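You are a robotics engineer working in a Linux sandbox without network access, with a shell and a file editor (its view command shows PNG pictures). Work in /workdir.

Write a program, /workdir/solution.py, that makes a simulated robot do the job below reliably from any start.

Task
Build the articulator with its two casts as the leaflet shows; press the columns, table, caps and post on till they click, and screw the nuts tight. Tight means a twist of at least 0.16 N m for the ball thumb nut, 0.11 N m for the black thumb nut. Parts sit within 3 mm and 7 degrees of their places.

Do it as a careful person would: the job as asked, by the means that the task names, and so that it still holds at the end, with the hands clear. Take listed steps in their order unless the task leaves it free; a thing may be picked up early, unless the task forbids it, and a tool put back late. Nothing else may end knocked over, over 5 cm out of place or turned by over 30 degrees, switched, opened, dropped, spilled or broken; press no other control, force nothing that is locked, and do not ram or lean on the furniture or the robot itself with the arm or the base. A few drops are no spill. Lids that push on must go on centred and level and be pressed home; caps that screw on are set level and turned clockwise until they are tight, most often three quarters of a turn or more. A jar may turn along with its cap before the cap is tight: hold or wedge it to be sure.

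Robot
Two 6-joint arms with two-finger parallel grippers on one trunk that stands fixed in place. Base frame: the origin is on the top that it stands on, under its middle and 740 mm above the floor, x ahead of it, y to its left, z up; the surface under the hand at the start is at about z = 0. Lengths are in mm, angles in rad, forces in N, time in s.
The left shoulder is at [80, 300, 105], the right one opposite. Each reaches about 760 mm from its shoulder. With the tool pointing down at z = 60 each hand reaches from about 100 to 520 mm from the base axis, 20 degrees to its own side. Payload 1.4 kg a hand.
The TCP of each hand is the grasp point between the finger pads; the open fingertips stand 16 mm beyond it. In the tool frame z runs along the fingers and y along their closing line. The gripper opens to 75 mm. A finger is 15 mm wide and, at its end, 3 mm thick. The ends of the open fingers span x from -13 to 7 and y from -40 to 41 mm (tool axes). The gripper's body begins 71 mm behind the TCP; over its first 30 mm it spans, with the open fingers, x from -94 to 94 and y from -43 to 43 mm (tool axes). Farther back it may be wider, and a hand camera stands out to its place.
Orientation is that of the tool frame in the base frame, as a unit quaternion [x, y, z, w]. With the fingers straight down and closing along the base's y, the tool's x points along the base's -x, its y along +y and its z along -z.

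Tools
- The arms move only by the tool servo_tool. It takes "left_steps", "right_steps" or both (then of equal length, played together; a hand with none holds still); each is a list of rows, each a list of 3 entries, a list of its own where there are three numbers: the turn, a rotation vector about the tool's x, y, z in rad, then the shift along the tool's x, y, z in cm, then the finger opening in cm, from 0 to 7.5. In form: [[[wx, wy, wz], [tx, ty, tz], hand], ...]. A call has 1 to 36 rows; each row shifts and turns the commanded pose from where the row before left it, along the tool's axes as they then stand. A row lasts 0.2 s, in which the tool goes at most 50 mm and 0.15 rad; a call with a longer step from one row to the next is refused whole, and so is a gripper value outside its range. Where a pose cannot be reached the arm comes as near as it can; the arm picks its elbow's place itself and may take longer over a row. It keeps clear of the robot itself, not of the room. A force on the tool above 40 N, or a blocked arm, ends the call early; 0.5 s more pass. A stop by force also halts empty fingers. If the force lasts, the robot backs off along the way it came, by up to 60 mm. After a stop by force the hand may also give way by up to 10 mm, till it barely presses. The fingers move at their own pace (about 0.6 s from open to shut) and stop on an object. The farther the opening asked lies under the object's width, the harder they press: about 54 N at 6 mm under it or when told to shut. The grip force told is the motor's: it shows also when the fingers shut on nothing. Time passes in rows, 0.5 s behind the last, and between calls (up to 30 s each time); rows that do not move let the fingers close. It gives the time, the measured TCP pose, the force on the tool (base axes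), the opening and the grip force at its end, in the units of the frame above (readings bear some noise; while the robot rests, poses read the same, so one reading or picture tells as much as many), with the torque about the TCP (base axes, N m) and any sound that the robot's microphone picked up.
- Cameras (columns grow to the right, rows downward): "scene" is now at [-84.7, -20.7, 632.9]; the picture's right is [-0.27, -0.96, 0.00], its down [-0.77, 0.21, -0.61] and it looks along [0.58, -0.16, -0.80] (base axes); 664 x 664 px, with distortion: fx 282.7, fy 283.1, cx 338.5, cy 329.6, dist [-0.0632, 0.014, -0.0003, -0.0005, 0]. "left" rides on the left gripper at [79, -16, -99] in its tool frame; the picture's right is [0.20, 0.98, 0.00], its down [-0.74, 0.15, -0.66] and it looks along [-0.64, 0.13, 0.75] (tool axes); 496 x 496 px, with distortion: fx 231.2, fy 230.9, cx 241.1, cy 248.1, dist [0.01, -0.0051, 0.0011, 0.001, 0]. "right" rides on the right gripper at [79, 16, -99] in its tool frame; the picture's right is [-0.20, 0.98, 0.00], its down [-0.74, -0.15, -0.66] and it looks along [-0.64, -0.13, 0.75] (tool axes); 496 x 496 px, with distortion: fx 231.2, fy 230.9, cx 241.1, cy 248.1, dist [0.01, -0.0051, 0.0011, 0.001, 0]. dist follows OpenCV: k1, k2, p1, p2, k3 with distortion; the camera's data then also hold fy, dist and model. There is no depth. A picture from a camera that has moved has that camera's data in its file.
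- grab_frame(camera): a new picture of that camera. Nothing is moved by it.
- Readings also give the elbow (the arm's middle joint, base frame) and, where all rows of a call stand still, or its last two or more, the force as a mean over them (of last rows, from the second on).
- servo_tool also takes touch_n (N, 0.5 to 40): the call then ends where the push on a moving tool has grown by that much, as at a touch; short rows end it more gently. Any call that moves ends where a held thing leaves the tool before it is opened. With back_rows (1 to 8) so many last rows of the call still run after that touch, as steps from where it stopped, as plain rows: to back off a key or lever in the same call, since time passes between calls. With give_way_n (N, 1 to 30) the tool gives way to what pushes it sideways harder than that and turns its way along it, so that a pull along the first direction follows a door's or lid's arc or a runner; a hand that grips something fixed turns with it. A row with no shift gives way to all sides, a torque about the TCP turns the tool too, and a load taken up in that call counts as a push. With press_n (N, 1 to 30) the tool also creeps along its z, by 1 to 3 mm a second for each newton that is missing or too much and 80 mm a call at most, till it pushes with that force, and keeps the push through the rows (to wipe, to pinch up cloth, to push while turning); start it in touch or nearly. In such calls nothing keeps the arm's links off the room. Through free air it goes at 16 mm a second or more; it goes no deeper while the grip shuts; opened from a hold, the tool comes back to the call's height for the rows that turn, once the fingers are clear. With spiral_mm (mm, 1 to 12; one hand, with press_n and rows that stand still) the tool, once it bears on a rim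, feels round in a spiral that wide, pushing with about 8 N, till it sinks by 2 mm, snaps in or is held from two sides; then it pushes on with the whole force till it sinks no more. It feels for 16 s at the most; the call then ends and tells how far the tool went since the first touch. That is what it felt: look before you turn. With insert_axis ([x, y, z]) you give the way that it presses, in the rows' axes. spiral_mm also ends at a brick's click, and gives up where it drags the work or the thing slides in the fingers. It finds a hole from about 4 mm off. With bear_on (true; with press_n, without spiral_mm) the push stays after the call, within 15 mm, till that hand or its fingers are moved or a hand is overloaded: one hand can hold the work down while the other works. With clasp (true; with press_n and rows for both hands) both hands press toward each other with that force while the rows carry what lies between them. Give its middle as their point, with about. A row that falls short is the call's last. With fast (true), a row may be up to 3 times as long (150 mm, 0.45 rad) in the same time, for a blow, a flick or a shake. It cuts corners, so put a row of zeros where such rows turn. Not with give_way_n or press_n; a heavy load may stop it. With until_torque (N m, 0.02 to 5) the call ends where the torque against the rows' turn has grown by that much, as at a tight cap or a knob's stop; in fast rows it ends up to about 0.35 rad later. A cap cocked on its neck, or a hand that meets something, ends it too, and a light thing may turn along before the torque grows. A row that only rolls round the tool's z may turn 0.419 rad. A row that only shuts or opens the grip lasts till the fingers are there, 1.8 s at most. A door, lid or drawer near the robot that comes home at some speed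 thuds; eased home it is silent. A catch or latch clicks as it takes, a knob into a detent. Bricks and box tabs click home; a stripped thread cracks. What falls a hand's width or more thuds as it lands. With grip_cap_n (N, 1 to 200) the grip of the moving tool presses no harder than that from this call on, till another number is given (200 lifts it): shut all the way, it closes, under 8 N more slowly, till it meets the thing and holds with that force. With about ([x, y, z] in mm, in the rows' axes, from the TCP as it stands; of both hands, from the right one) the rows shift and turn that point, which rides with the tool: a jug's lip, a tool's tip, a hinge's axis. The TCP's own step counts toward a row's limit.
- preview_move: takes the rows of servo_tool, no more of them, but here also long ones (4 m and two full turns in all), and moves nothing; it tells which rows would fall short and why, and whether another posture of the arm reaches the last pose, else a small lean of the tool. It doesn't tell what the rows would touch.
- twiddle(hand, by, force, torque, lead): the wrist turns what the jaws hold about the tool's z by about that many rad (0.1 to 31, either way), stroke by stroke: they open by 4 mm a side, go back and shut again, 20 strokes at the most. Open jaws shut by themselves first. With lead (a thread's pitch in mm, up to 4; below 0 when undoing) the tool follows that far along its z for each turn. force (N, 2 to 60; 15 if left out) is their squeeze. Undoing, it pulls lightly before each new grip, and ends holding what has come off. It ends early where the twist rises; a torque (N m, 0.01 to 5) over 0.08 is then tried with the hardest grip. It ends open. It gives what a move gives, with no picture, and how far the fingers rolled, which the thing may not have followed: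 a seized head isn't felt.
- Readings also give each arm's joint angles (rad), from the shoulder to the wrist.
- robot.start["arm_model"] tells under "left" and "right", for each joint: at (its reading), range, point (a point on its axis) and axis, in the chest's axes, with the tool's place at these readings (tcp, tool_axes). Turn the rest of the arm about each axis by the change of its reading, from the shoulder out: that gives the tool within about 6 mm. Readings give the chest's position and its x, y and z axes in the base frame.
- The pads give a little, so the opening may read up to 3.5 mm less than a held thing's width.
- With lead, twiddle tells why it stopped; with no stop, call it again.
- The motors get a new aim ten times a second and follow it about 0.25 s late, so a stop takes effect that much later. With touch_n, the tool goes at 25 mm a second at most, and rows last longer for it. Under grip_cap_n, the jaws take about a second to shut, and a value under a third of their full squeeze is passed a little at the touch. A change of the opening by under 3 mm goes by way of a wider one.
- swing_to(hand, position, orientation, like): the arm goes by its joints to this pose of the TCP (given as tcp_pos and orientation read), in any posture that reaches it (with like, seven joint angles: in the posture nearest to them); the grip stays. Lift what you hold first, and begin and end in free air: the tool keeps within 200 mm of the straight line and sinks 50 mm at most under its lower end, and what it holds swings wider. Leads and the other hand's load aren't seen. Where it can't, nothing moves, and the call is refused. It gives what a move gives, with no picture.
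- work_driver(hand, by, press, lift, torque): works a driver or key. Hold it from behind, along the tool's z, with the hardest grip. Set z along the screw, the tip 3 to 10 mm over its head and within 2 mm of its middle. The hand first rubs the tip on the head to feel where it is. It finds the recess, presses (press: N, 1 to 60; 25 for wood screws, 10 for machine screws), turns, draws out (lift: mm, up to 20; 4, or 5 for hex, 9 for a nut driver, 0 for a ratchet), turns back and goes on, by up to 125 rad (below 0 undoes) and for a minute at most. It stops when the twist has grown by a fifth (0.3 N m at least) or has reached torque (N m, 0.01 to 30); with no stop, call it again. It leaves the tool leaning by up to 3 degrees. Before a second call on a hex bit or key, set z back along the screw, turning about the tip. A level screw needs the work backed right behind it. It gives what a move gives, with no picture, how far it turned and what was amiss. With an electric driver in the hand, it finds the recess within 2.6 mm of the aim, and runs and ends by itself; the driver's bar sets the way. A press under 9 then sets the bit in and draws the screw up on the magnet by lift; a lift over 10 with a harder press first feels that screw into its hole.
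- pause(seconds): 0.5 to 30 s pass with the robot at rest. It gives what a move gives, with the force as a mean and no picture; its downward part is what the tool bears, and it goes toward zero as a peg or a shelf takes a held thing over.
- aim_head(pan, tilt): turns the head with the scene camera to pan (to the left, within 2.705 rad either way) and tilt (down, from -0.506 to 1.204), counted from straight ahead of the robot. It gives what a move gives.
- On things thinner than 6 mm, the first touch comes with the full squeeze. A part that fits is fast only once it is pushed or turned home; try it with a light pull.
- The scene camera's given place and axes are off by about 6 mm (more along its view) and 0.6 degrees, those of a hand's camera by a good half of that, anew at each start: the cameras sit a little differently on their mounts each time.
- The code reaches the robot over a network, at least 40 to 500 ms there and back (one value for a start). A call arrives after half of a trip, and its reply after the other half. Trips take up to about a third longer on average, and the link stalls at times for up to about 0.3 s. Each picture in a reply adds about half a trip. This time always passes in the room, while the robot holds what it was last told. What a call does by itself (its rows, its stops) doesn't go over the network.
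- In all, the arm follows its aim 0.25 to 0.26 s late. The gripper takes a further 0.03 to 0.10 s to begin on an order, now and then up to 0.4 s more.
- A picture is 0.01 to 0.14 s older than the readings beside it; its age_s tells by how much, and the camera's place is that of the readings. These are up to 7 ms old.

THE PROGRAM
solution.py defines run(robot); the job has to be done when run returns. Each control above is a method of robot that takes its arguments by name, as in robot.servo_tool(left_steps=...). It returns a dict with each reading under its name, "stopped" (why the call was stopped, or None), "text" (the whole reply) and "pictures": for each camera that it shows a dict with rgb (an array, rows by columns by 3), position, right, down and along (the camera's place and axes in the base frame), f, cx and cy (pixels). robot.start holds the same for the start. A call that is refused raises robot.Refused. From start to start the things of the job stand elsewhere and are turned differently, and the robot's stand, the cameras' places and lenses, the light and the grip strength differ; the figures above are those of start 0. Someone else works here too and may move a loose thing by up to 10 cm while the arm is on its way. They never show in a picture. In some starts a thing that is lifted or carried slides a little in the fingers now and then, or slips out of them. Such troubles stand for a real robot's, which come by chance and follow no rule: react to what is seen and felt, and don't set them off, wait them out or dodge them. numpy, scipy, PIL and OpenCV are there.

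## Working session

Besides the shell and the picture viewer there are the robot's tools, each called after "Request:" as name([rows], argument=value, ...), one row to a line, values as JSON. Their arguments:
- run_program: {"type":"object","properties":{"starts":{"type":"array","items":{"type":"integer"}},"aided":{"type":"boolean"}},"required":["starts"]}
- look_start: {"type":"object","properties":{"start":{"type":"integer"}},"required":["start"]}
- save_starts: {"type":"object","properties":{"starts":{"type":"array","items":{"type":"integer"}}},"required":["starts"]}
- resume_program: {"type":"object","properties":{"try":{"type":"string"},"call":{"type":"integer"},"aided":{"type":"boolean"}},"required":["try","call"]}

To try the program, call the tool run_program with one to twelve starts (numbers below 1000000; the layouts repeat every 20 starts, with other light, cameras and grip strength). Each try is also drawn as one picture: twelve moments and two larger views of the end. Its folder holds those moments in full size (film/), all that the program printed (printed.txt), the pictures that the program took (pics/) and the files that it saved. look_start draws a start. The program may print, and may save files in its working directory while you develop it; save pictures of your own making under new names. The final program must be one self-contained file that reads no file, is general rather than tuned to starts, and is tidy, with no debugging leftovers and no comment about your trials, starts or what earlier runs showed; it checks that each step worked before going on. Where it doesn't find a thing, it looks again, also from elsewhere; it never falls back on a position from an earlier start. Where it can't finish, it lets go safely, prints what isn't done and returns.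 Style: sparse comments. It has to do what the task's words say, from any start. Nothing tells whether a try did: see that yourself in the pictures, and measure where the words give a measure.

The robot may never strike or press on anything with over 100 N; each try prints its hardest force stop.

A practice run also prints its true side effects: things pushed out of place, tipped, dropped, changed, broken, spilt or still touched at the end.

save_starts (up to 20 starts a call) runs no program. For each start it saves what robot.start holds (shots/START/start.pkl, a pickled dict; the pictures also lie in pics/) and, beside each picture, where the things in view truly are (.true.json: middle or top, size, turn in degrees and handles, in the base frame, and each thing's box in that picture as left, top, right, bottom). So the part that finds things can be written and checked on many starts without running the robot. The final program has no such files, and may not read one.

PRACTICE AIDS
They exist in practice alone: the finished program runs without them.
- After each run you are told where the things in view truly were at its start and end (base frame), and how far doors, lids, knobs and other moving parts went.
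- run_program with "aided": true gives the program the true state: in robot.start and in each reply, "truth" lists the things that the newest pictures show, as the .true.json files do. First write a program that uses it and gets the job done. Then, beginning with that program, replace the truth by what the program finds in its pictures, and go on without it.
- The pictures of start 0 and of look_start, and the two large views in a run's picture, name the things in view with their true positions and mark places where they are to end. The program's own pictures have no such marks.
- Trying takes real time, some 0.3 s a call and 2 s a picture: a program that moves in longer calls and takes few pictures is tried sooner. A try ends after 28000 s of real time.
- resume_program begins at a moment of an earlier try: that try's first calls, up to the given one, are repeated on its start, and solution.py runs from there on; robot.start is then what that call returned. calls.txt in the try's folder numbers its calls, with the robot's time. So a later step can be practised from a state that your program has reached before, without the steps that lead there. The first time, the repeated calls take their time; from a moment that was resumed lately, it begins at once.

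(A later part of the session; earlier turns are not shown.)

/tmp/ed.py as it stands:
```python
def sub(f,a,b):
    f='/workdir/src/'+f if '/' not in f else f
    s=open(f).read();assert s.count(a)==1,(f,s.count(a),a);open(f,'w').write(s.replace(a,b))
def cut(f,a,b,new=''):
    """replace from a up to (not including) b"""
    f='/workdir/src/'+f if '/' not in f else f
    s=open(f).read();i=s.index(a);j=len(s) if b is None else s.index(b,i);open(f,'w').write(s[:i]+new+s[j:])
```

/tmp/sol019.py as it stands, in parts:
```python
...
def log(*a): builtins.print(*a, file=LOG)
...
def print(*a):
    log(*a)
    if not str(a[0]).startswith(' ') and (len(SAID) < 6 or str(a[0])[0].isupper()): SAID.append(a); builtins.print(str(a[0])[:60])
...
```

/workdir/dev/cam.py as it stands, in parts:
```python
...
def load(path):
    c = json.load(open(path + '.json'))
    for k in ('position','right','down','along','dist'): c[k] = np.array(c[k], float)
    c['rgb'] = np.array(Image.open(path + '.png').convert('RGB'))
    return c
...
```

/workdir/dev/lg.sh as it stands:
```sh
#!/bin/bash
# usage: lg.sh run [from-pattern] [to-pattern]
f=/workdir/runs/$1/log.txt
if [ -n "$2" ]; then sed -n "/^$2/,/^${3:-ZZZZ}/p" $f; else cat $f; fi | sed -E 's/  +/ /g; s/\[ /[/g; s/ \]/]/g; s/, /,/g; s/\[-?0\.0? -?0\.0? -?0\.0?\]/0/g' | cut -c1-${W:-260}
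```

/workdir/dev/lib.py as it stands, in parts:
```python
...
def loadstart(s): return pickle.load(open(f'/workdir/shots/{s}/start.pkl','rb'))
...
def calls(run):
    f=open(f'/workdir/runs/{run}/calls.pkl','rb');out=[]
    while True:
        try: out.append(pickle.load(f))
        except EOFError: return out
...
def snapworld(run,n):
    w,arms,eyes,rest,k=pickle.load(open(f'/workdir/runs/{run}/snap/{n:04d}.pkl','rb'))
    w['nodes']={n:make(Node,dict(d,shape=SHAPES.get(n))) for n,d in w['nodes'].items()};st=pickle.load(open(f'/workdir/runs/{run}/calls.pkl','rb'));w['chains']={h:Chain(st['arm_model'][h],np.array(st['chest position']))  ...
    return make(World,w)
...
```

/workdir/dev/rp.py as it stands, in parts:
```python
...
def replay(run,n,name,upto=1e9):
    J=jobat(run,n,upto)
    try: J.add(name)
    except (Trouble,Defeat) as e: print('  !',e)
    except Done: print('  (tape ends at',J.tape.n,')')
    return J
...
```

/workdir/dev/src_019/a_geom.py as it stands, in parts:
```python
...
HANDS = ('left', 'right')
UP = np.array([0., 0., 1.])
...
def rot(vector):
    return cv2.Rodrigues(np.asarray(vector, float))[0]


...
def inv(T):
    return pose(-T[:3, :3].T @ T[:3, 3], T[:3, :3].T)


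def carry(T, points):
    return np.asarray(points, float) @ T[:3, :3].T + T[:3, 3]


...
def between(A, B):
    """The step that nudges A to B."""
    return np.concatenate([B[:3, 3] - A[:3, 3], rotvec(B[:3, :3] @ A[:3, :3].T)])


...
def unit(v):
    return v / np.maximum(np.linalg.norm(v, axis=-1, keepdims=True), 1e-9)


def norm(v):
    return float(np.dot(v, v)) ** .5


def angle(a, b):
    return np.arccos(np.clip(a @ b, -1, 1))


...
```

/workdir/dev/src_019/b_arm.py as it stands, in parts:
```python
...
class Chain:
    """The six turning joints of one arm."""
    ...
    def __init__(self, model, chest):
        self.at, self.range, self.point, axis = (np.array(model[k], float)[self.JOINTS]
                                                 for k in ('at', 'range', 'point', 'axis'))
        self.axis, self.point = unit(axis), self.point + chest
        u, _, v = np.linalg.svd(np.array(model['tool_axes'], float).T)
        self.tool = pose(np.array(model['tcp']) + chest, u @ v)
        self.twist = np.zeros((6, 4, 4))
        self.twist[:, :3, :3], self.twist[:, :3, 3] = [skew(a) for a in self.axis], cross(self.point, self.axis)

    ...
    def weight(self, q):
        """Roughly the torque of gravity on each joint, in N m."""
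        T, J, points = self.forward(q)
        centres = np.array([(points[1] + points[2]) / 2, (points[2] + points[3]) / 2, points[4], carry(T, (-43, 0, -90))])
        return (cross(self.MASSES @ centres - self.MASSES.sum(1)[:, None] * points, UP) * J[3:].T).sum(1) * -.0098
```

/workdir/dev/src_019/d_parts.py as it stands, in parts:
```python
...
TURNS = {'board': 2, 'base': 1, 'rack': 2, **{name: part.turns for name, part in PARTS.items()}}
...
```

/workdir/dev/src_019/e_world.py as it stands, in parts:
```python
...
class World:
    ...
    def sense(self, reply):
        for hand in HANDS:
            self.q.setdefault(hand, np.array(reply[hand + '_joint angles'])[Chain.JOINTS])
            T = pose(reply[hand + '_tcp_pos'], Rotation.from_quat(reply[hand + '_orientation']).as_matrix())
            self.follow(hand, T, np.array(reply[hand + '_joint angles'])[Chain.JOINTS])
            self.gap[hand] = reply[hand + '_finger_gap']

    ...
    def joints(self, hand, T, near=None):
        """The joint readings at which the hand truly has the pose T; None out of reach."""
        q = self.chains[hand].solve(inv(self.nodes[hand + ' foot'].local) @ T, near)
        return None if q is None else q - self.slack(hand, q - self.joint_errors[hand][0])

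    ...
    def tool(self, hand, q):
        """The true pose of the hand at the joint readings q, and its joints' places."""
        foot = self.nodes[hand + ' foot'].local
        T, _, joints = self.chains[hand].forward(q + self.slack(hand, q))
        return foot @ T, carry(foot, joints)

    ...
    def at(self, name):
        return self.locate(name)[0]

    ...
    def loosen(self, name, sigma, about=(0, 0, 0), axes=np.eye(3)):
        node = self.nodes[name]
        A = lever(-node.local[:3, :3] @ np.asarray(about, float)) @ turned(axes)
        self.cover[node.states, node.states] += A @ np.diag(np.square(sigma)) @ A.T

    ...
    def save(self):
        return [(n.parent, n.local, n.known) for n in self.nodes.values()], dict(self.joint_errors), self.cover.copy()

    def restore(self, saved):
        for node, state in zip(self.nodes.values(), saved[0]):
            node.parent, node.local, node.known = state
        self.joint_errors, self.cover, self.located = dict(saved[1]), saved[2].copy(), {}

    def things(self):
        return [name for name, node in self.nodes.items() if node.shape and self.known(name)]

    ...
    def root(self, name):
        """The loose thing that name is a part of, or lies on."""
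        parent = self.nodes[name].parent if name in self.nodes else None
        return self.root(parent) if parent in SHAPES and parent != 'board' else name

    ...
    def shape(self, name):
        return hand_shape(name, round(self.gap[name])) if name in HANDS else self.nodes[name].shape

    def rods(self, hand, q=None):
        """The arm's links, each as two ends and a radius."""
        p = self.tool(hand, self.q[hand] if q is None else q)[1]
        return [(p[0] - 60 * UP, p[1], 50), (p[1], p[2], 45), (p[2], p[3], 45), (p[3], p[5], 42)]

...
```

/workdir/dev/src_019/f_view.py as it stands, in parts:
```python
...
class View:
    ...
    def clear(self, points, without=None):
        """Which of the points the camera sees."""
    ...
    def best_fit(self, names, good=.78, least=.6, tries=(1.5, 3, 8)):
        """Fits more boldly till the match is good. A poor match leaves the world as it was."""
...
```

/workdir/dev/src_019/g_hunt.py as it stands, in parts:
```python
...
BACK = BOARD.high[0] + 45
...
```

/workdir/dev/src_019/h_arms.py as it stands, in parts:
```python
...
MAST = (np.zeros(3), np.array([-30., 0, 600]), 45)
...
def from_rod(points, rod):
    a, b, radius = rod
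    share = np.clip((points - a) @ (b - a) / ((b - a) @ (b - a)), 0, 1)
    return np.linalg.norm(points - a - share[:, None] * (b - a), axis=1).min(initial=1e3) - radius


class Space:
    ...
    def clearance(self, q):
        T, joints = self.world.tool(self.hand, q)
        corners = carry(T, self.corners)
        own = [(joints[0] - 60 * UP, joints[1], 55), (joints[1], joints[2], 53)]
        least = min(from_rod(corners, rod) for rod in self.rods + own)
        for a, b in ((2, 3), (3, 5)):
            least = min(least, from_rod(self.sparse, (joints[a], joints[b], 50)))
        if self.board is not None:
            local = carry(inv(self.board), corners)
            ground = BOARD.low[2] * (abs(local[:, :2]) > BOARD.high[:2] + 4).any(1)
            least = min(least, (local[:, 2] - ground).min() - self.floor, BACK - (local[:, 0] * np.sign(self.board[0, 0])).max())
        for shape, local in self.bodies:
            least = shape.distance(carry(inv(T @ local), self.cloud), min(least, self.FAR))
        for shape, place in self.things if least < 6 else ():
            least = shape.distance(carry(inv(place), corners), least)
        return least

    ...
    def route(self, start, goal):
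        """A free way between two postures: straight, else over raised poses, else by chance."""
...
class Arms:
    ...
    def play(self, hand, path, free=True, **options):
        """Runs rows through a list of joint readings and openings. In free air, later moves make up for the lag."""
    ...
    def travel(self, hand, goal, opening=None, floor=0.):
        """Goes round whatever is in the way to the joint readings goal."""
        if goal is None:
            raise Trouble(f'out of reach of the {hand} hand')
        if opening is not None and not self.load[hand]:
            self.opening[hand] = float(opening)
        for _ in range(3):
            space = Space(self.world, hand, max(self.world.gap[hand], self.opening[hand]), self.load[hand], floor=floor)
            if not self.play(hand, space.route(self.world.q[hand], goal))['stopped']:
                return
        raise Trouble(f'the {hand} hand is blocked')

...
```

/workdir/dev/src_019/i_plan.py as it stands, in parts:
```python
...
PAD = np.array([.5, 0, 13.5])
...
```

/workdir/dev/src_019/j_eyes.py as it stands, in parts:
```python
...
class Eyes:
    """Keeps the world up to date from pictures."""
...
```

```bash
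cd /workdir && cat src/c_cam.py src/g_hunt.py
```

```text
# ---------------------------------------------------------------- pictures

# Redness and yellowness with their spreads, and the range of brightness, in the light that makes the board BOARD_COLOUR.
TINTS = {'black': (1, -1.5, 2.2, 3, 0, 62), 'blue': (-10, -40, 5, 11, 10, 110), 'board': (-3, -9, 2.2, 3, 35, 110),
         'brass': (6, 17, 4, 8, 18, 170), 'green': (-24, 8, 7, 4.5, 20, 170), 'orange': (20, 25, 6, 7, 35, 180),
         'pink': (27, 7, 7, 4.5, 25, 160), 'red': (37, 18, 11, 6.5, 10, 140), 'sand': (4, 12, 2.5, 4, 55, 200),
         'sky': (-3, -6, 3, 5, 30, 180), 'steel': (0, -2.5, 3, 3.5, 45, 300), 'teal': (-25, -15, 8, 4.5, 25, 180),
         'white': (0, -1, 2.5, 3.5, 62, 300), 'wood': (7.5, 11, 2.2, 3.5, 40, 150), 'yellow': (6, 31, 4, 8, 50, 190)}
BOARD_COLOUR = np.array([62., 70., 88.])


class Picture:
    """One camera frame with its lens, and the edge measures that the fitting needs."""
    BINS = 8

    def __init__(self, data):
        self.rgb = np.asarray(data['rgb'])
        self.size = self.rgb.shape[0]
        self.focal = np.array([data['f'], data.get('fy', data['f'])], np.float32)
        self.centre = np.array([data['cx'], data['cy']], np.float32)
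        self.dist = np.array(data.get('dist', np.zeros(5)), np.float32)
        u, _, v = np.linalg.svd(np.array([data['right'], data['down'], data['along']], float).T)
        self.told = pose(data['position'], u @ v)
        self.image = cv2.GaussianBlur(self.rgb.astype(np.float32), (0, 0), 0.6)
        self.balance(np.array([128, 130, 134]) / np.median(self.image[::4, ::4].reshape(-1, 3), axis=0))

    def project(self, local):
        x, y = np.moveaxis(local[..., :2] / np.maximum(local[..., 2:], 1.), -1, 0)
        k1, k2, p1, p2, _ = self.dist
        r2 = np.minimum(x * x + y * y, 4.)
        gain = 1 + r2 * (k1 + k2 * r2)
        return np.stack([x * gain + 2 * p1 * x * y + p2 * (r2 + 2 * x * x),
                         y * gain + p1 * (r2 + 2 * y * y) + 2 * p2 * x * y], -1) * self.focal + self.centre

    def inside(self, pixels, border=5):
        return ((pixels > border) & (pixels < self.size - 1 - border)).all(-1)

    def sample(self, pixels, how=cv2.INTER_LINEAR):
        grid = np.asarray(pixels, np.float32)
        grid = grid.reshape(len(grid), -1, 2)
        out = [cv2.remap(self.image, g, None, how, borderMode=cv2.BORDER_REPLICATE)
               for g in np.array_split(grid, len(grid) // 30000 + 1)]
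        return np.concatenate(out).reshape(np.shape(pixels)[:-1] + (3,))

    def cells(self, pixels):
        u, v = np.moveaxis(np.clip(pixels + .5, 0, self.size - 1).astype(np.int32), -1, 0)
        return v * self.size + u

    def balance(self, gain):
        r, g, b = (self.image * gain.astype(np.float32)).reshape(-1, 3).T
        total = r + g + b
        self.hues, self.maps = (100 * (r - g) / (total + 30), 50 * (r + g - 2 * b) / (total + 30), total / 3), {}

    def tint(self, colour):
        """How well every pixel fits a colour (0 to 1)."""
        if colour not in self.maps:
            (a, b, light), (a0, b0, da, db, dark, bright) = self.hues, TINTS[colour]
            off = ((a - a0) / da) ** 2 + ((b - b0) / db) ** 2 + (np.maximum(np.maximum(dark - light, light - bright), 0) / 8) ** 2
            self.maps[colour] = 1 / (1 + (off / 3) ** 2)
        return self.maps[colour]

    def tint_score(self, pixels, colours):
        cells = self.cells(pixels)
        return sum(self.tint(c)[cells[..., colours == c]].sum(-1) for c in set(colours)) / max(len(colours), 1)

    def edge_score(self, pixels, normals, weights, blur):
        bins = np.rint(np.arctan2(normals[..., 1], normals[..., 0]) / np.pi * self.BINS).astype(np.int32) % self.BINS
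        return (self.edge_map(blur).ravel()[bins * self.size ** 2 + self.cells(pixels)] * weights).mean(-1)

    def edge_map(self, blur):
        """For each edge direction, how much every pixel looks like such an edge (0 to 1)."""
        if blur not in self.maps:
            gx, gy = (cv2.Sobel(self.image, cv2.CV_32F, *d, scale=1 / 8) for d in ((1, 0), (0, 1)))
            xx, xy, yy = (gx * gx).sum(2), (gx * gy).sum(2), (gy * gy).sum(2)
            size = np.sqrt(xx + yy)
            around = cv2.dilate(size, np.ones((3, 3)))
            strength = size / (around + 4) * (size / (around + 1e-3)) ** 2
            way = np.arctan2(2 * xy, xx - yy)
            layers = [strength * np.maximum(np.cos(way - k * 2 * np.pi / self.BINS), 0) ** 2
                      for k in range(self.BINS)]
            grow = np.ones((2 * int(blur // 2) + 1,) * 2)
            self.maps[blur] = np.array([cv2.GaussianBlur(cv2.dilate(m.astype(np.float32), grow), (0, 0), .7 * blur)
                                        for m in layers])
        return self.maps[blur]

    def find_edges(self, pixels, normals, reach):
        """Offset along each normal to the likeliest edge, its strength and its step in brightness."""
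        offsets = np.arange(-reach - 1, reach + 1.01, 0.5)
        along = normals[:, ::-1] * (1, -1)
        line = pixels[:, None] + offsets[None, :, None] * normals[:, None]
        profile = sum(self.sample(line + s * along[:, None], cv2.INTER_CUBIC) for s in (-.7, .7)) / 2
        slope = profile[:, 2:] - profile[:, :-2]
        size = np.linalg.norm(slope, axis=2)
        mid, before, after = size[:, 1:-1], size[:, :-2], size[:, 2:]
        offsets = offsets[2:-2]
        peak = np.where((mid >= before) & (mid > after), mid, 0)
        k = (np.sqrt(peak) * np.exp(-.5 * (offsets / (.6 * reach)) ** 2)).argmax(1)
        i = np.arange(len(k))
        bend = np.minimum(before[i, k] + after[i, k] - 2 * mid[i, k], -1e-6)
        offset = offsets[k] + np.clip(.25 * (before[i, k] - after[i, k]) / bend, -.25, .25)
        near, far = profile[i, np.maximum(k - 1, 0)], profile[i, np.minimum(k + 5, profile.shape[1] - 1)]
        contrast = (far - near).sum(1) / ((far + near).sum(1) + 1)
        return offset, peak[i, k], contrast



# ---------------------------------------------------------------- finding missing things

GREYS = ('white', 'steel', 'black')
BACK = BOARD.high[0] + 45
WAYS = np.array([rot(UP * 2.4 * k) @ (np.sqrt(1 - z * z), 0, z) for k, z in enumerate(np.linspace(-.99, .99, 96))])
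Guess = namedtuple('Guess', 'parent local sigma pivot handicap')
Finding = namedtuple('Finding', 'merit name match world')


def draw(weights, count):
    """So many indices, spread evenly over the weights."""
    total = np.cumsum(weights)
    return np.searchsorted(total, (np.arange(count) + .5) / count * total[-1])


def ground(points):
    """The height of the board or of the table at these places in the board's frame."""
    return BOARD.low[2] * (abs(points[..., :2]) > BOARD.high[:2]).any(-1)


@lru_cache(None)
def aspect(shape, way):
    """What shows of a shape from one of WAYS, about its middle: both ends of 48 short edges, 32 points on its skin
    and 16 just outside its outline; the skin's colours; its size."""
    eye, around = shape.middle + 220 * WAYS[way], np.c_[circle(1, n=16), np.zeros(16)] @ toward(UP, WAYS[way]).T
    edge = shape.showing(eye)
    length = np.linalg.norm(cross(shape.step[edge], WAYS[way]), axis=1) * ~shape.hides(eye, shape.point[edge])
    facing = np.maximum(shape.skin[1] @ WAYS[way], 0) * ~shape.hides(eye, shape.skin[0])
    edge, skin = edge[draw(length, 48)], draw(facing, 32)
    halo = shape.corners[(shape.corners @ around.T).argmax(0)] + 3.5 * around
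    points = np.r_[shape.point[edge], shape.point[edge] + unit(shape.step[edge]), shape.skin[0][skin], halo] - shape.middle
    return points.astype(np.float32), np.searchsorted(shape.colours, shape.skin[2][skin]), facing.sum()


class Hunt:
    """Looks all over one picture for a thing, in what the known things leave unexplained. Works in the board's frame."""
    CELL = 4

    def __init__(self, view, name, chance):
        world, picture, self.shape = view.world, view.picture, SHAPES[name]
        self.view, self.world, self.name, self.chance = view, world, name, chance
        self.camera = world.relative(view.camera, 'board')[0]
        self.eye, cells = self.camera[:3, 3], np.arange(self.CELL / 2, picture.size, self.CELL)
        rays = cv2.undistortPoints((np.array(list(product(cells, cells)))[:, None, ::-1] - picture.centre) / picture.focal, np.eye(3), picture.dist)
        rays = np.insert(rays[:, 0], 2, 1, axis=1) @ self.camera[:3, :3].T
        self.rays = rays / np.maximum(-rays[:, 2:], .05)
        floor = self.eye + self.rays * self.eye[2]
        self.tops, bare = ground(floor), np.ones(len(floor))
        explained = np.where(self.spread_out(self.tops < 0), picture.tint('white'), picture.tint('board'))
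        for other in world.things()[1:] + list(HANDS):
            shape, T = world.shape(other), world.relative(other, 'board')[0]
            free = shape.sight(carry(inv(T), self.eye), carry(inv(T), floor), 1.5)
            bare[free < 1] = np.minimum(bare[free < 1], .25 * (other not in HANDS))
            self.tops[free < 1] = np.maximum(self.tops, self.eye[2] * (1 - free) - 1.5)[free < 1]
            where = np.flatnonzero(self.spread_out(free < 1))
            for colour in () if other in HANDS else shape.colours:
                explained[where] = np.maximum(explained[where], picture.tint(colour)[where])
        tints, bare = np.array([picture.tint(colour) for colour in self.shape.colours]), self.spread_out(bare)
        self.evidence = (tints * (1 - explained) * (bare > 0) - (1 - tints) * bare).astype(np.float32)
        self.main, self.behind = self.evidence[self.shape.colours.index(self.shape.colour)], self.spread_out(self.tops - 5)

    def spread_out(self, coarse):
        size = self.view.picture.size
        return cv2.resize(coarse.reshape(size // self.CELL, -1).astype(np.float32), (size, size), interpolation=cv2.INTER_NEAREST).ravel()

    def nearby(self, points):
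        ahead = points[..., 0] * np.sign(self.world.at('board')[0, 0])
        return (ahead < BACK + 10) & (abs(points[..., :2]) < BOARD.high[:2] + 150).all(-1)

    def aspects(self, R, middle):
        ways, which = np.unique((((self.eye - middle)[:, None] @ R)[:, 0] @ WAYS.T).argmax(1), return_inverse=True)
        return [np.array(column)[which] for column in zip(*[aspect(self.shape, way) for way in ways])]

    def cues(self, R, middle, blur):
        """For many poses, given as axes and middles: their edges, their colour, its spill round them, and their size."""
        picture, back = self.view.picture, inv(self.camera)
        points, colours, size = self.aspects(R, middle)
        pixels = picture.project(points @ (back[:3, :3] @ R).transpose(0, 2, 1).astype(np.float32) + carry(back, middle)[:, None].astype(np.float32))
        cells = picture.cells(pixels)
        shown = ((points @ R[:, 2, :, None])[..., 0] + middle[:, 2:] > self.behind[cells]) & picture.inside(pixels, 0)
        edge = picture.edge_score(pixels[:, :48], (pixels[:, 48:96] - pixels[:, :48])[..., ::-1] * (1, -1), shown[:, :48], blur)
        tint = (self.evidence[colours, cells[:, 96:128]] * shown[:, 96:128]).mean(1)
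        return edge, tint, np.maximum(self.main[cells[:, 128:]], 0).mean(1), size

    def appraise(self, R, middle, blur):
        edge, tint, spill, size = self.cues(R, middle, blur)
        return (edge + .6 * (tint - spill)) * size ** .15

    def scatter(self, count, poses, free):
        """Random poses that cover a pixel of the thing's main colour."""
        shape, chance, size = self.shape, self.chance, self.view.picture.size
        weight = np.maximum(cv2.resize(self.main.reshape(size, size), (size // self.CELL,) * 2, interpolation=cv2.INTER_AREA).ravel() + .15, 0) ** 3
        floor = self.eye + self.rays * (self.eye[2] - self.tops[:, None])
        hint = self.world.nodes[self.name]
        if hint.parent:
            weight *= .05 + np.exp(-np.square(floor - carry(hint.local, shape.middle))[:, :2].sum(1) / 130 ** 2)
        i = draw(weight * self.nearby(floor) + 1e-9, count)
        R = Rotation.from_rotvec(chance.uniform(0, 2 * np.pi, (count, 1)) * UP).as_matrix() @ np.array(poses)[chance.integers(len(poses), size=count), :3, :3]
        R = Rotation.from_rotvec(chance.normal(size=(count, 3)) * chance.choice((.1, .3, .8), (count, 1)) * free).as_matrix() @ R
        points, colours, _ = self.aspects(R, floor[i])
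        pick = ((np.array(shape.colours)[colours] == shape.colour) + chance.random(colours.shape)).argmax(1)
        arm = (R @ points[np.arange(count), 96 + pick, :, None])[..., 0]
        height = arm[:, 2] - (R[:, 2] @ (shape.outermost - shape.middle).T).min(1)
        middle = self.eye + self.rays[i] * (self.eye[2] - height[:, None]) - arm
        return R, middle - self.rays[i] * np.where(free & (chance.random(count) < .6), self.tops[i], ground(middle))[:, None]

    def guesses(self, poses, free):
        """The likeliest poses, found by many climbers. Unless free, they keep lying on the ground."""
        shape, chance, effort = self.shape, self.chance, 1 + 3 * free + (len(poses) > 1)
        starts = [self.scatter(4000, poses, free) for _ in range(effort)]
        R, middle, score = (np.concatenate(c) for c in zip(*[(*start, self.appraise(*start, 6)) for start in starts]))
        sigma = np.r_[5, 5, .05 * free, np.array([free, free, 1]) * min(7 / shape.radius, .3)]

        def best(count, cell):
            order = np.argsort(-score)
            axes = R[order][:, :, 2:] if TURNS[self.name] == 0 else abs(R[order]) if TURNS[self.name] == 2 else R[order]
            return order[np.sort(thinned(np.c_[middle[order], shape.radius * axes.reshape(len(R), -1)], cell))[:count]]

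        for blur, count, reach in [(6, 60, 1), (6, 40, .7), (3, 25, .45), (3, 12, .3), (1.5, 6, .15)]:
            for _ in range(1 + free):
                keep, tries = best(count * effort, 12), 900 // count
                step = (chance.normal(size=(len(keep), tries, 6)) * sigma * reach * (np.arange(tries) > 0)[:, None]).reshape(-1, 6)
                R, middle = np.repeat(R[keep], tries, axis=0), np.repeat(middle[keep], tries, axis=0)
                R, middle = Rotation.from_rotvec(step[:, 3:]).as_matrix() @ R, middle + step[:, :3] * (1, 1, 0) + step[:, 2:3] * (middle - self.eye)
                score = self.appraise(R, middle, blur)
                keep = score.reshape(-1, tries).argmax(1) + np.arange(len(keep)) * tries
                R, middle, score = R[keep], middle[keep], score[keep]
        return [pose(middle[k] - R[k] @ shape.middle, R[k]) for k in best(2 + effort, 20) if score[k] > .7 * score.max()]

    def candidates(self, anyhow):
        """What to try: the thing's own places, then all over the ground."""
        world, name, part, turn = self.world, self.name, PARTS.get(self.name), min(3 / self.shape.radius, .15)
        if part and world.nodes[name].parent and world.known(part.on):
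            loose = min(part.depth / 3, 3)
            yield Guess(part.on, raised(pose(part.seat), loose), spread(1, loose, .03, .03), part.depth * UP, -.06)
        if name == 'base' and world.nodes[name].parent:
            yield Guess('board', world.nodes[name].local, spread(20, .05, .001, .15), self.shape.middle, 0)
        taken = [world.nodes[pin].local[1, 3] for pin in PINS if world.nodes[pin].parent == 'rack']
        for y in RACK_HOLES if name in PINS and world.known('rack') else ():
            if all(abs(y - other) > 12 for other in taken):
                yield Guess('rack', flat(0, y), spread(.6, .2, .05, 0), 20 * UP, -.1)
        for poses, free in [(rests(name)[:1], False)] * (name not in PINS) + [(rests(name), False), (rests(name), True)] * anyhow:
            guesses = self.guesses(poses, free)
            for T in guesses + [T @ self.shape.reversal for T in guesses[:2] if anyhow and name not in PLAIN]:
                sigma = spread(3, 3, turn, turn) if free else spread(3, .05, .001, turn)
                yield Guess('board', T, sigma, self.shape.middle, .05 * free + .02 * (T[2, 2] < .7))

    def plausible(self):
        """Whether the thing could lie as it is put: near the board, inside nothing, not afloat, and standing out in the picture."""
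        world, shape, T = self.world, self.shape, self.world.relative(self.name, 'board')[0]
        points = carry(T, shape.cloud)
        low = (points[:, 2] - ground(points)).min()
        gap = min([world.shape(other).distance(carry(world.relative('board', other)[0], points), 9)
                   for other in world.things()[1:] if world.root(other) != world.root(self.name)], default=9)
        _, tint, spill, _ = self.cues(T[None, :3, :3], carry(T, shape.middle)[None], 3)
        borne = gap < 5 or low < 5 and (shape.footings @ T[2, :3]).max() > .97
        return (self.nearby(points.mean(0)) and low > -6 and gap > -4.5 and borne and spill[0] < .4
                and (tint[0] > .1 or shape.colour in GREYS[:2]))

    def findings(self, anyhow, lenient):
        """The candidates that match the picture once they are fitted to it. The world stays as it was."""
        world, name, before, found = self.world, self.name, self.world.save(), []
        for parent, local, sigma, pivot, handicap in list(self.candidates(anyhow)):
            world.put(name, parent, local, np.zeros(6))
            world.loosen(name, sigma, pivot)
            matches = self.view.fit(world.family(name))
            match, edge = matches.get(name), weighted(matches.values())
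            needed = (.85 if self.shape.colour in GREYS[:2] and self.shape.radius < 80 else .74) - .08 * lenient + handicap
            if match and edge > needed and match.tint > (.25 if edge > .9 else .45) and match.share > .4 / len(matches) ** .5 and (parent != 'board' or self.plausible()):
                self.view.face(name)
                found.append(Finding((edge - .6 - 2 * handicap + .15 * match.tint) * match.length, name, match, world.save()))
            world.restore(before)
        return found
```

```bash
cd /workdir && grep -h -i "leant\|side effect" -A2 runs/019_start54/*.txt | head -20; ls runs/019_start54; W=230 dev/lg.sh 019_start54 | sed -n '/^28[0-9] /,/^300 /p' | head -50
```

```text
288 t560  r=17rows [121.7 137.4 123.6] [-1.05 -0.02  1.4 ] g0 -> [199.2, -317.7, 89.2] F [-5.2, -3.3, 7.5] M [-0.2, 0.2, -0.04] gap 53.5 52.6 the right forearm leant on something, up to 49 N hardest press of base, trunk or arm so far: 49 N stops so far: 1 stopped in row 17 (right hand): the arm was blocked (forearm
289 t562  r=1rows [-18.7  -2.4  13.9] [ 0.   -0.02  0.02] g0 -> [197.1, -319.2, 86.7] F [-3.9, -5.1, 7.3] M [-0.19, 0.19, -0.01] gap 53.5 52.6 the right forearm leant on something, up to 42 N hardest press of base, trunk or arm so far: 49 N stops so far: 2 stopped in row 1 (right hand): the arm was blocked (forearm 
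290 t563  r=1rows [-18.2  -4.6  11. ] [ 0.01 -0.02  0.02] g0 -> [194.7, -321.1, 87.8] F [-3.5, -5.1, 8.8] M [-0.22, 0.26, 0.03] gap 53.5 53.1 the right forearm leant on something, up to 58 N hardest press of base, trunk or arm so far: 58 N stops so far: 3, the hardest at 40 N stopped in row 1 (right hand): the force on the tool passed 
the right hand is blocked
ADD orange plate
--
291 t564  r=4rows [-20.4 -24.3  13.8] [ 0.32  0.1  -0.23] g0 -> [219.8, -312.9, 59.0] F [0.4, -1.2, 2.2] M [-0.03, 0.07, -0.06] gap 53.5 53.2 the right forearm leant on something, up to 36 N hardest press of base, trunk or arm so far: 58 N stops so far: 3, the hardest at 40 N
292 LOOK right 0.1s all 0.93 {'orange plate': [0.95, 307.55, 0.76, 0.85]}
293 t566  r=3rows [-6.8  0.3  6.4] [ 0.    0.01 -0.01] g0 -> [220.3, -313.5, 50.1] F [0.4, -2.1, 3.7] M [0.23, 0.23, -0.11] gap 53.5 53.0 hardest press of base, trunk or arm so far: 58 N stops so far: 3, the hardest at 40 N
calls.pkl
calls.txt
film
film.png
log.txt
ov
pics
printed.txt
snap
solution.py
280 LOOK right 0.1s all 0.87 {'base': [0.49,252.92,0.74,0.08],'blue column': [0.43,74.31,0.88,0.15]}
281 t540 r=3rows [4.4 1.3 4.2] 0 g69 -> [353.3,-233.7,42.5] F [-3.8,-2.6,0.5] M [-0.04,0.11,0.05] gap 69.1 0.0
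282 t542 r=1rows 0 0 g0 grip_cap_n=200 -> [354.5,-233.9,42.7] F [-0.1,-0.9,0.4] M [-0.03,0.02,0.01] gap 53.5 53.1
283 t542 r=2rows [-10.8 6.1 -8.3] [0. -0. 0.01] g0 -> [354.3,-233.8,56.5] F [0.9,-1.1,-3.8] M [0.02,-0.07,0.07] gap 53.5 52.8
284 t552 r=36rows [-41.7 186.1 -118.9] [-0.73 0.37 -3.17] g0 -> [174.2,-135.3,64.8] F [-0.5,-0.4,-2.3] M [0.07,0.03,-0.09] gap 53.5 52.6
285 t554 r=15rows [-1. 64.2 16.3] [-0.3 0.27 -0.11] g0 -> [141.6,-119.5,72.3] F [-0.8,3.9,0.8] M [-0.11,0.3,-0.11] gap 53.5 52.8 right hand out of reach,approached as far as the arm can: r
286 t555 r=6rows [24.4 77. 41.1] [-0.29 0.15 0.5] g0 -> [141.6,-119.5,72.5] F [-1.1,1.8,1.0] M [-0.21,0.26,-0.13] gap 53.5 52.5 right hand out of reach,approached as far as the arm can: r
287 t556 r=5rows [24.5 77. 41.2] [-0.3 0.15 0.5] g0 -> [141.6,-119.5,72.5] F [-1.2,2.9,1.6] M [-0.18,0.21,-0.12] gap 53.5 52.2 right hand out of reach,approached as far as the arm can: r
the right hand is blocked
ADD orange plate
SNAP 287
288 t560 r=17rows [121.7 137.4 123.6] [-1.05 -0.02 1.4] g0 -> [199.2,-317.7,89.2] F [-5.2,-3.3,7.5] M [-0.2,0.2,-0.04] gap 53.5 52.6 the right forearm leant on something,up to 49 N hardest press of base,trunk or arm so far: 49 N s
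289 t562 r=1rows [-18.7 -2.4 13.9] [0. -0.02 0.02] g0 -> [197.1,-319.2,86.7] F [-3.9,-5.1,7.3] M [-0.19,0.19,-0.01] gap 53.5 52.6 the right forearm leant on something,up to 42 N hardest press of base,trunk or arm so far: 49 N stop
290 t563 r=1rows [-18.2 -4.6 11.] [0.01 -0.02 0.02] g0 -> [194.7,-321.1,87.8] F [-3.5,-5.1,8.8] M [-0.22,0.26,0.03] gap 53.5 53.1 the right forearm leant on something,up to 58 N hardest press of base,trunk or arm so far: 58 N stop
the right hand is blocked
ADD orange plate
SNAP 290
291 t564 r=4rows [-20.4 -24.3 13.8] [0.32 0.1 -0.23] g0 -> [219.8,-312.9,59.0] F [0.4,-1.2,2.2] M [-0.03,0.07,-0.06] gap 53.5 53.2 the right forearm leant on something,up to 36 N hardest press of base,trunk or arm so far: 58 N sto
292 LOOK right 0.1s all 0.93 {'orange plate': [0.95,307.55,0.76,0.85]}
293 t566 r=3rows [-6.8 0.3 6.4] [0. 0.01 -0.01] g0 -> [220.3,-313.5,50.1] F [0.4,-2.1,3.7] M [0.23,0.23,-0.11] gap 53.5 53.0 hardest press of base,trunk or arm so far: 58 N stops so far: 3,the hardest at 40 N
294 LOOK right 0.1s all 0.94 {'orange plate': [0.94,307.5,0.76,0.85]}
 off [0.5 0.82 -2.78] [0.35 -0.04 0.06] in hand [-0.85 0.22 11.08]
295 t567 r=5rows [-6.2 1.2 5.7] 0 g0 touch_n=10 -> [220.0,-313.6,50.2] F [1.2,1.2,4.0] M [0.33,0.41,-0.22] gap 53.5 52.5 hardest press of base,trunk or arm so far: 58 N stops so far: 3,the hardest at 40 N stopped in row 3 (right h
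296 t570 r=8rows [34. -3.1 -27.6] 0 g62 -> [221.9,-312.7,91.6] F [-0.6,0.6,-4.1] M [0.11,-0.04,-0.09] gap 62.8 0.0 hardest press of base,trunk or arm so far: 58 N stops so far: 3,the hardest at 40 N
 FIND 1.4s {'orange plate': ([212,-307],0,[0.99,292.17,0.67,0.95])} still []
297 LOOK right 1.6s all 0.98 {'orange plate': [0.99,292.17,0.67,0.95]}
ADD orange plate
SNAP 297
 plan 0.3s right c0.74 grip0 pitch 16 slant 16 yaw -3
298 t577 r=24rows [8.4 -5.2 34.9] [-0.63 -0.19 1.98] g75 -> [215.6,-303.0,65.4] F [1.0,0.4,2.3] M [0.03,0.03,0.0] gap 74.7 0.1 hardest press of base,trunk or arm so far: 58 N stops so far: 3,the hardest at 40 N
299 LOOK right 0.1s all 0.88 {'orange plate': [0.87,426.26,0.86,1.0]}
300 t579 r=4rows [-7.9 0.6 34.5] [-0. 0.01 0.01] g75 -> [214.3,-303.7,30.5] F [-0.4,0.4,2.6] M [-0.01,0.06,0.01] gap 74.7 0.1 hardest press of base,trunk or arm so far: 58 N stops so far: 3,the hardest at 40 N
```

```bash
cd /workdir && cat dev/ed.py && cat > /tmp/w1.py <<'E'
exec(open('/workdir/dev/lib.py').read())
rows=[]
for s in range(48,60):
    run=f'019_start{s}';C=calls(run)
    snaps=sorted(int(f[:4]) for f in os.listdir(f'/workdir/runs/{run}/snap'))
    w=None
    for i in range(1,len(C)):
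        if i-1 in snaps: w=snapworld(run,i-1); cloud=None
        n,k,r=C[i]
        if w is None or n!='servo_tool' or r is None: continue
        h='left' if 'left_steps' in k else 'right'
        w.sense(r)
        T,j=w.tool(h,w.q[h])
        ax=unit(j[4]-j[5]-((j[4]-j[5])@T[:3,2])*T[:3,2])
        m=j[4]+25*ax
        if cloud is None:
            cloud=np.concatenate([carry(w.at(n),w.shape(n).cloud[::4]) for n in w.things() if n!='board' and w.root(n)=='base'])
        other=HANDS[h=='left'];limbs=w.rods(other)
        B=w.at('board');loc=carry(inv(B),np.array([j[3],m]))
        rows.append((s,i,min(from_rod(np.array([j[3],m]),MAST)-50,999),min(from_rod(np.array([j[3],m]),rod)-50 for rod in limbs),from_rod(cloud,(j[3],m,50)),m[2]-58,BACK-(loc[:,0]*np.sign(B[0,0])).max()-50,m[2],from_rod(np.array([j[3],m]),(j[0]-60*UP,j[1],55))-50))
R=np.array(rows)
for c,name in ((2,'mast'),(3,'other'),(4,'stack'),(5,'ground'),(6,'back'),(8,'own')):
    o=np.argsort(R[:,c])[:14];print(name,[(int(R[i,0]),int(R[i,1]),int(R[i,c]))+((int(R[i,7]),) if c==6 else ()) for i in o])
E
python3 /tmp/w1.py
```

```text
def sub(f,a,b):
    f='/workdir/src/'+f+'.py'*(not f.endswith('.py')) if '/' not in f else f
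    s=open(f).read();assert s.count(a)==1,(f,s.count(a),a);open(f,'w').write(s.replace(a,b))
def cut(f,a,b,new=''):
    """replace from a up to (not including) b"""
    f='/workdir/src/'+f+'.py'*(not f.endswith('.py')) if '/' not in f else f
    s=open(f).read();i=s.index(a);j=len(s) if b is None else s.index(b,i);open(f,'w').write(s[:i]+new+s[j:])
mast [(54, 286, -19), (54, 285, -19), (54, 287, -19), (54, 284, -14), (52, 441, 76), (56, 413, 76), (55, 446, 82), (51, 416, 84), (48, 433, 84), (57, 411, 84), (54, 457, 85), (53, 416, 87), (58, 418, 87), (49, 414, 87)]
other [(59, 221, 77), (59, 222, 77), (56, 218, 77), (56, 219, 78), (56, 214, 79), (56, 216, 79), (53, 216, 80), (59, 219, 80), (53, 214, 81), (53, 212, 81), (55, 219, 81), (55, 217, 82), (55, 220, 82), (59, 217, 83)]
stack [(54, 290, -17), (54, 289, -16), (54, 288, -15), (54, 291, -10), (54, 293, -10), (54, 295, -9), (54, 296, -9), (58, 198, 45), (58, 197, 45), (58, 195, 47), (58, 199, 51), (56, 233, 65), (56, 232, 65), (48, 214, 66)]
ground [(54, 295, 26), (54, 293, 27), (54, 291, 39), (54, 296, 69), (54, 290, 79), (54, 289, 82), (54, 288, 85), (54, 285, 88), (54, 287, 89), (54, 286, 89), (54, 303, 97), (54, 302, 97), (54, 300, 105), (54, 304, 110)]
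back [(56, 19, -37, 299), (59, 25, -36, 253), (57, 19, -36, 300), (59, 23, -36, 241), (52, 19, -35, 300), (59, 24, -35, 241), (56, 25, -35, 252), (59, 19, -35, 300), (52, 25, -35, 255), (53, 19, -35, 300), (50, 25, -35, 252), (59, 21, -35, 247), (56, 24, -35, 241), (56, 23, -35, 242)]
own [(54, 281, 56), (54, 282, 57), (54, 279, 59), (54, 283, 66), (54, 277, 79), (50, 231, 84), (50, 232, 84), (55, 228, 87), (51, 229, 87), (54, 225, 87), (51, 228, 87), (55, 227, 87), (54, 226, 87), (53, 225, 88)]
```

```bash
cd /workdir && cat start0/pics/000_scene.true.json 2>/dev/null | head -c 600; python3 - <<'E'
import json,glob
for s in (0,3,7,12):
    for f in glob.glob(f'/workdir/shots/{s}/pics/*scene*.true.json'):
        d=json.load(open(f)); L=d if isinstance(d,list) else d.get('things',d)
        for t in L:
            if any(k in str(t.get('name','')) for k in ('leaf','board','mat','stand','easel')): print(s,t)
E
```

```text
(no output)
```

View /workdir/start0/pics/000_scene.png

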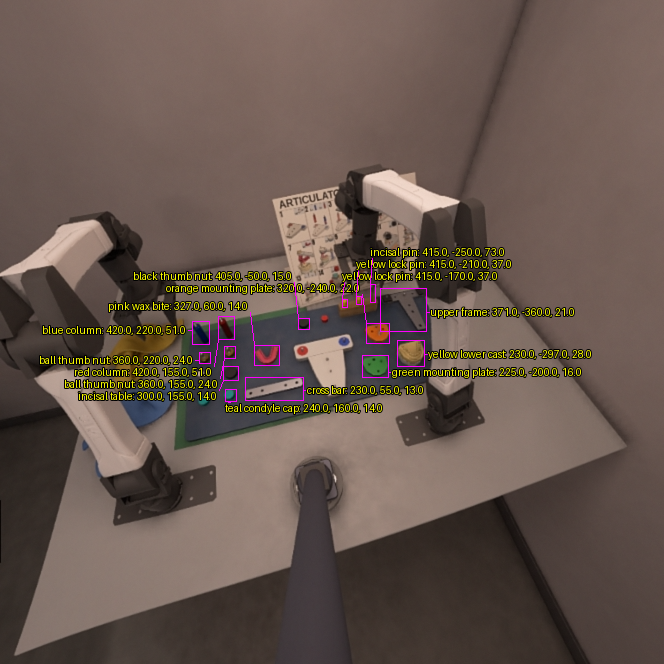

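```bash
cd /workdir && cat dev/rp.py && cat > /tmp/e1.py <<'E'
exec(open('/workdir/dev/ed.py').read())
sub('b_arm',"""        self.axis, self.point = unit(axis), self.point + chest
""","""        self.axis, self.point = unit(axis), self.point + chest
        # The fifth joint's motor stands out along its axis.
        self.point[4] += 25 * self.axis[4] * np.sign(self.axis[4] @ (self.point[4] - self.point[5]))
""")
sub('b_arm',"points[4], carry(T, (-43, 0, -90))])","points[4] - 25 * J[3:, 4] * self.outward, carry(T, (-43, 0, -90))])")
sub('b_arm',"""        self.point[4] += 25 * self.axis[4] * np.sign(self.axis[4] @ (self.point[4] - self.point[5]))
""","""        self.point[4] += 25 * self.axis[4] * np.sign(self.axis[4] @ (self.point[4] - self.point[5]))
""")
sub('b_arm',"points[4] - 25 * J[3:, 4] * self.outward, carry","points[4], carry")
sub('e_world',"(p[2], p[3], 45), (p[3], p[5], 42)]","(p[2], p[3], 45), (p[3], p[4], 42), (p[3], p[5], 42)]")
sub('h_arms',"""        least = min(from_rod(corners, rod) for rod in self.rods + own)
        for a, b in ((2, 3), (3, 5)):
            least = min(least, from_rod(self.sparse, (joints[a], joints[b], 50)))
        if self.board is not None:
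            local = carry(inv(self.board), corners)
""","""        least = min([from_rod(corners, rod) for rod in self.rods + own] + [from_rod(joints[3:5], rod) - 50 for rod in self.rods]
                    + [from_rod(self.sparse, (joints[3], joints[i], 50)) for i in (2, 4, 5)])
        if self.board is not None:
            local = carry(inv(self.board), np.r_[corners, joints[3:5] - (15, 0, 58)])
""")
sub('h_arms','''            if not self.play(hand, space.route(self.world.q[hand], goal))['stopped']:
                return
''','''            path = [self.world.q[hand], *space.route(self.world.q[hand], goal)]
            stopped = self.play(hand, path[1:])['stopped']
            if not stopped:
                return
            if stopped != 'out of reach':
                passed = np.argmin([norm(q - self.world.q[hand]) for q in path])
                self.play(hand, path[max(passed - 1, 0)::-1][:3])
                break
''')
E
python3 /tmp/e1.py; python3 - <<'E'
exec(open('/workdir/dev/lib.py').read())
st=loadstart(0);c=Chain(st['arm_model']['left'],np.array(st['chest position']));print(c.weight(c.at),c.point)
c.point[4]-=25*c.axis[4];print(c.weight(c.at))
E
```

```text
exec(open('/workdir/dev/u2.py').read().split("if __name__")[0])
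class Done(BaseException): pass
class Tape:
    class Refused(Exception): pass
    def __init__(s,run,n,upto=1e9):
        s.C=CALLS.get(run) or CALLS.setdefault(run,calls(run));s.start,s.n,s.upto=s.C[0],n,upto
    def __getattr__(s,name):
        def call(**k):
            s.n+=1
            if s.n>s.upto or s.n>=len(s.C) or s.C[s.n][0]!=name: raise Done
            return s.C[s.n][2]
        return call
def jobat(run,n,upto=1e9):
    r=Tape(run,n,upto);w=snapworld(run,n);_,arms,eyes,rest,_=pickle.load(open(f'/workdir/runs/{run}/snap/{n:04d}.pkl','rb'))
    A=Arms(r,w);vars(A).update(arms);E=Eyes(r,w,A);vars(E).update(eyes);J=make(Job,dict(rest,world=w,arms=A,eyes=E));J.tape=r
    return J
def snaps(run,name):
    L=open(f'/workdir/runs/{run}/log.txt').read().split('\n')
    return [int(L[i+1].split()[1]) for i,l in enumerate(L) if l=='ADD '+name]
def replay(run,n,name,upto=1e9):
    J=jobat(run,n,upto)
    try: J.add(name)
    except (Trouble,Defeat) as e: print('  !',e)
    except Done: print('  (tape ends at',J.tape.n,')')
    return J
def reshape(name,shape):
    SHAPES[name]=shape.done();PARTS[name]=PARTS[name]._replace(shape=SHAPES[name])
[-0.    9.24  5.7   0.51  0.   -0.  ] [[ 60.4  300.    64.1 ]
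 [ 80.4  299.9  105.  ]
 [190.   299.5  345.2 ]
 [442.2  298.6  348.9 ]
 [507.2  298.41 275.26]
 [442.9  298.4  239.6 ]]
[-0.    9.05  5.5   0.31  0.   -0.  ]
```

```bash
cd /workdir && python3 - <<'E'
exec(open('/workdir/dev/ed.py').read())
sub('b_arm',"""        centres = np.array([(points[1] + points[2]) / 2, (points[2] + points[3]) / 2, points[4], carry(T, (-43, 0, -90))])
""","""        centres = np.array([points[1:3].mean(0), points[2:4].mean(0), (.62, .38) @ points[4:], carry(T, (-43, 0, -90))])
""")
E
cat dev/u2.py | head -30; W=200 dev/lg.sh 019_start57 "ADD left lock pin" "ADD red cap" | head -70
```

```text
exec(open('/workdir/dev/lib.py').read())
def viewat(run,n):
    """the view of the picture taken at call n (a snapshot with that number must exist)"""
    C=CALLS.setdefault(run,None) or CALLS.__setitem__(run,calls(run)) or CALLS[run]
    w=snapworld(run,n);cam=C[n][1]['camera'];v=View(w,cam,C[n][2]['pictures'][cam]);return w,v,C[n][2].get('truth')
CALLS={}
def crop(v,name,size=300,text=''):
    w=v.world;im=overlay(v,3,[name]);c=v.pixels(carry(w.at(name),SHAPES[name].middle))*3
    r=max(90,3*1.25*SHAPES[name].radius*v.picture.focal[0]/norm(carry(w.relative(name,v.camera)[0],SHAPES[name].middle)))
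    if v.hand: c=im.width-c
    im=im.crop((int(c[0]-r),int(c[1]-r),int(c[0]+r),int(c[1]+r))).resize((size,size),Image.LANCZOS);ImageDraw.Draw(im).text((2,2),text,fill=(255,255,0));return im
if __name__=='__main__':
    ims=[]
    for run,n,name in [('015_start12',96,'red column'),('015_start12',96,'left teal cap'),('015_start11',91,'upper frame'),('015_start19',73,'upper cast'),('015_start17',89,'green plate')]:
        w,v,truth=viewat(run,n);t=time.process_time();h=Hunt(v,name,np.random.default_rng(0));t1=time.process_time()
        for free in (False,True):
            G=h.guesses(rests(name),free);t2=time.process_time();print(name,free,len(G),round(t1-t,2),round(t2-t1,2));t1=t2
            for T in (G+G+G)[:3]:
                w.put(name,'board',T,np.zeros(6));ims.append(crop(v,name,text=f'{name} {free}'))
    tile(ims,6)
ADD left lock pin
SNAP 424
 plan 1.0s right c0.79 grip0 pitch 16 slant 19 yaw 29
425 t867 r=16rows [-32.5 -224.1 130.3] [0.3 0.23 0.45] g28 -> [413.0,-166.6,109.1] F [-4.7,-1.7,-2.1] M [0.11,-0.03,0.0] gap 28.1 0.1
426 LOOK right 0.1s all 0.89 {'base': [0.34,125.68,0.48,0.05],'right ball nut': [0.54,139.49,0.38,0.2],'left lock pin': [0.94,124.52,0.83,0.57]}
427 t868 r=4rows [12.1 -0.2 33.5] 0 g28 -> [413.3,-169.0,74.5] F [-0.4,0.7,2.3] M [0.01,0.07,-0.04] gap 28.1 0.1
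428 LOOK right 0.1s all 0.88 {'base': [0.48,287.77,0.6,0.1]}
429 t870 r=3rows [2.3 -1.5 5.6] [0.01 0. 0.] g28 -> [413.2,-170.8,66.8] F [5.9,3.7,0.2] M [0.03,0.08,0.06] gap 28.1 0.1
430 t871 r=1rows 0 0 g0 grip_cap_n=200 -> [413.0,-171.4,66.2] F [1.9,0.7,0.3] M [0.01,0.04,0.03] gap 12.6 57.0
431 t873 r=6rows [-12.2 -2.3 -39.1] 0 g0 -> [414.7,-171.0,107.6] F [-5.7,-1.3,-2.9] M [0.09,-0.05,0.0] gap 12.6 57.3
432 t876 r=9rows [-102.4 121.1 -90.2] [-0.25 -0.08 -0.76] g0 -> [356.7,-43.2,218.6] F [-6.5,-4.2,-6.3] M [0.01,-0.06,-0.09] gap 12.6 57.0
433 LOOK right 0.3s all 0.91 {'left lock pin': [0.78,124.46,0.47,0.53]}
434 t877 r=2rows [23.2 37.7 -11.2] [-0.04 0.05 0.01] g0 -> [314.0,-59.0,218.6] F [4.9,3.7,4.6] M [0.01,0.0,0.09] gap 12.6 57.0
435 LOOK right 0.3s all 0.83 {'incisal pin': [0.19,242.4,0.96,0.38],'left lock pin': [0.92,121.65,0.49,0.52]}
436 t879 r=4rows [4.6 1.3 13.6] [-0.03 0.01 0.01] g0 -> [312.0,-61.3,204.4] F [4.2,3.7,3.4] M [-0.09,0.01,0.04] gap 12.6 56.9
437 LOOK right 0.4s all 0.87 {'wax bite': [0.27,46.38,0.06,0.1],'left lock pin': [0.93,121.5,0.47,0.52]}
 off [-2.61 -0.89 -0.08] [-0.31 0.36 0.] in hand [12.97 -0.6 57.91]
438 t882 r=7rows [4.9 -0.9 18.6] [0. -0.01 0.] g0 touch_n=14 -> [312.2,-62.0,196.1] F [-4.3,-3.4,-1.4] M [-0.03,-0.03,0.01] gap 12.6 56.7 stopped in row 7 (right hand): the force on the tool changed
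439 LOOK right 0.3s all 0.85 {'incisal table': [0.62,83.55,0.39,0.29],'wax bite': [0.36,54.72,0.06,0.11],'left lock pin': [0.92,121.58,0.42,0.52]}
 seen [-1.7 -1.43 40.31] [0.27 -0.3 -0.]
440 t884 r=5rows [-3.2 -1.3 -6.9] 0 g0 -> [314.7,-60.5,201.5] F [3.8,4.1,2.4] M [-0.08,0.02,-0.03] gap 12.6 57.2
441 LOOK right 0.3s all 0.87 {'left lock pin': [0.9,121.55,0.45,0.52]}
 off [-0.92 -0.67 -2.97] [-0.16 0.31 0.] in hand [12.92 -0.62 57.94]
442 t887 r=7rows [4.5 0.3 16.7] 0 g0 touch_n=14 -> [314.7,-60.0,185.0] F [3.6,4.4,3.2] M [-0.07,0.0,-0.01] gap 12.6 57.0
443 LOOK right 0.3s all 0.83 {'left ball nut': [0.59,26.54,0.73,0.11],'wax bite': [0.32,54.48,0.08,0.1],'upper cast': [0.76,381.2,0.02,0.39],'left teal cap': [0.57,70.02,0.81,0.48],'left lock pin': [0
 seen [0.54 0.7 28.59] [-0.25 0.36 0.]
444 t890 r=8rows [10.4 1. 31.2] 0 g0 touch_n=14 -> [313.9,-58.7,155.2] F [3.7,2.8,9.5] M [-0.06,0.05,-0.03] gap 12.6 57.2
445 LOOK right 0.4s all 0.81 {'wax bite': [0.31,89.75,0.34,0.15],'right teal cap': [0.51,476.01,0.98,1.0],'left lock pin': [0.84,49.05,0.01,0.22]}
 seen [1.23 5.95 11.95] [-2.07 0.18 0.02]
the left lock pin or its place has moved
ADD left lock pin
SNAP 445
no free way for the right hand
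ADD left lock pin
SNAP 445
no free way for the right hand
ADD left lock pin
SNAP 445
no free way for the right hand
ADD left lock pin
SNAP 445
no free way for the right hand
ADD left lock pin
SNAP 445
no free way for the right hand
ADD left lock pin
SNAP 445
no free way for the right hand
ADD left lock pin
SNAP 445
no free way for the right hand
giving up on the left lock pin
no free way for the right hand
no free way for the right hand
Not done: left lock pin,right lock pin,red cap
```

```bash
cd /workdir && cat > /tmp/t1.py <<'E'
exec(open('/workdir/dev/rp.py').read())
import builtins
from multiprocessing import Pool
_track=Eyes.track
OUT=[]
def track(self,view,name):
    world,before=self.world,self.world.save();res=[]
    L0=world.nodes[name].local
    pivot, up = carry(inv(world.nodes[name].local), PAD), world.at(view.hand)[2]
    for slide in (.15,1.5,5):
        world.restore(before)
        world.loosen(name, slide * np.array([.5, .05, 1, .002, .03, .002]), pivot, rot((0, np.arctan2(up[0], up[2]), 0)))
        m=view.best_fit([name]).get(name)
        L=world.nodes[name].local
        res.append((m,norm(carry(L,pivot)-carry(L0,pivot)),np.degrees(angle(L[:3,2],L0[:3,2]) if TURNS[name]==0 else norm(between(L,L0)[3:]))))
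    world.restore(before)
    OUT.append((self.robot.n,name,res))
    _track(self,view,name)
Eyes.track=track
def one(s):
    OUT.clear();run=f'019_start{s}';L=open(f'/workdir/runs/{run}/log.txt').read().split('\n')
    adds=[(l[4:],int(L[i+1].split()[1])) for i,l in enumerate(L) if l.startswith('ADD ')]
    p=builtins.print;builtins.print=lambda *a,**k:None
    for (name,n),(_,nx) in zip(adds,adds[1:]+[(0,1e9)]):
        if nx>n:
            try: replay(run,n,name,nx)
            except Exception as e: p(run,n,repr(e))
    builtins.print=p
    return [(s,)+o for o in OUT]
with Pool(os.cpu_count()) as P: R=sum(P.map(one,range(48,60)),[])
pickle.dump([(s,n,name,[(tuple(m) if m else None,a,b) for m,a,b in res]) for s,n,name,res in R],open('/tmp/t1.pkl','wb'))
print(len(R))
E
nproc; cp -r src /tmp/src_now; cp dev/src_019/*.py src/; time python3 /tmp/t1.py; cp /tmp/src_now/*.py src/
```

```text
2
794
real	6m56.033s
user	13m0.202s
sys	0m28.769s
```

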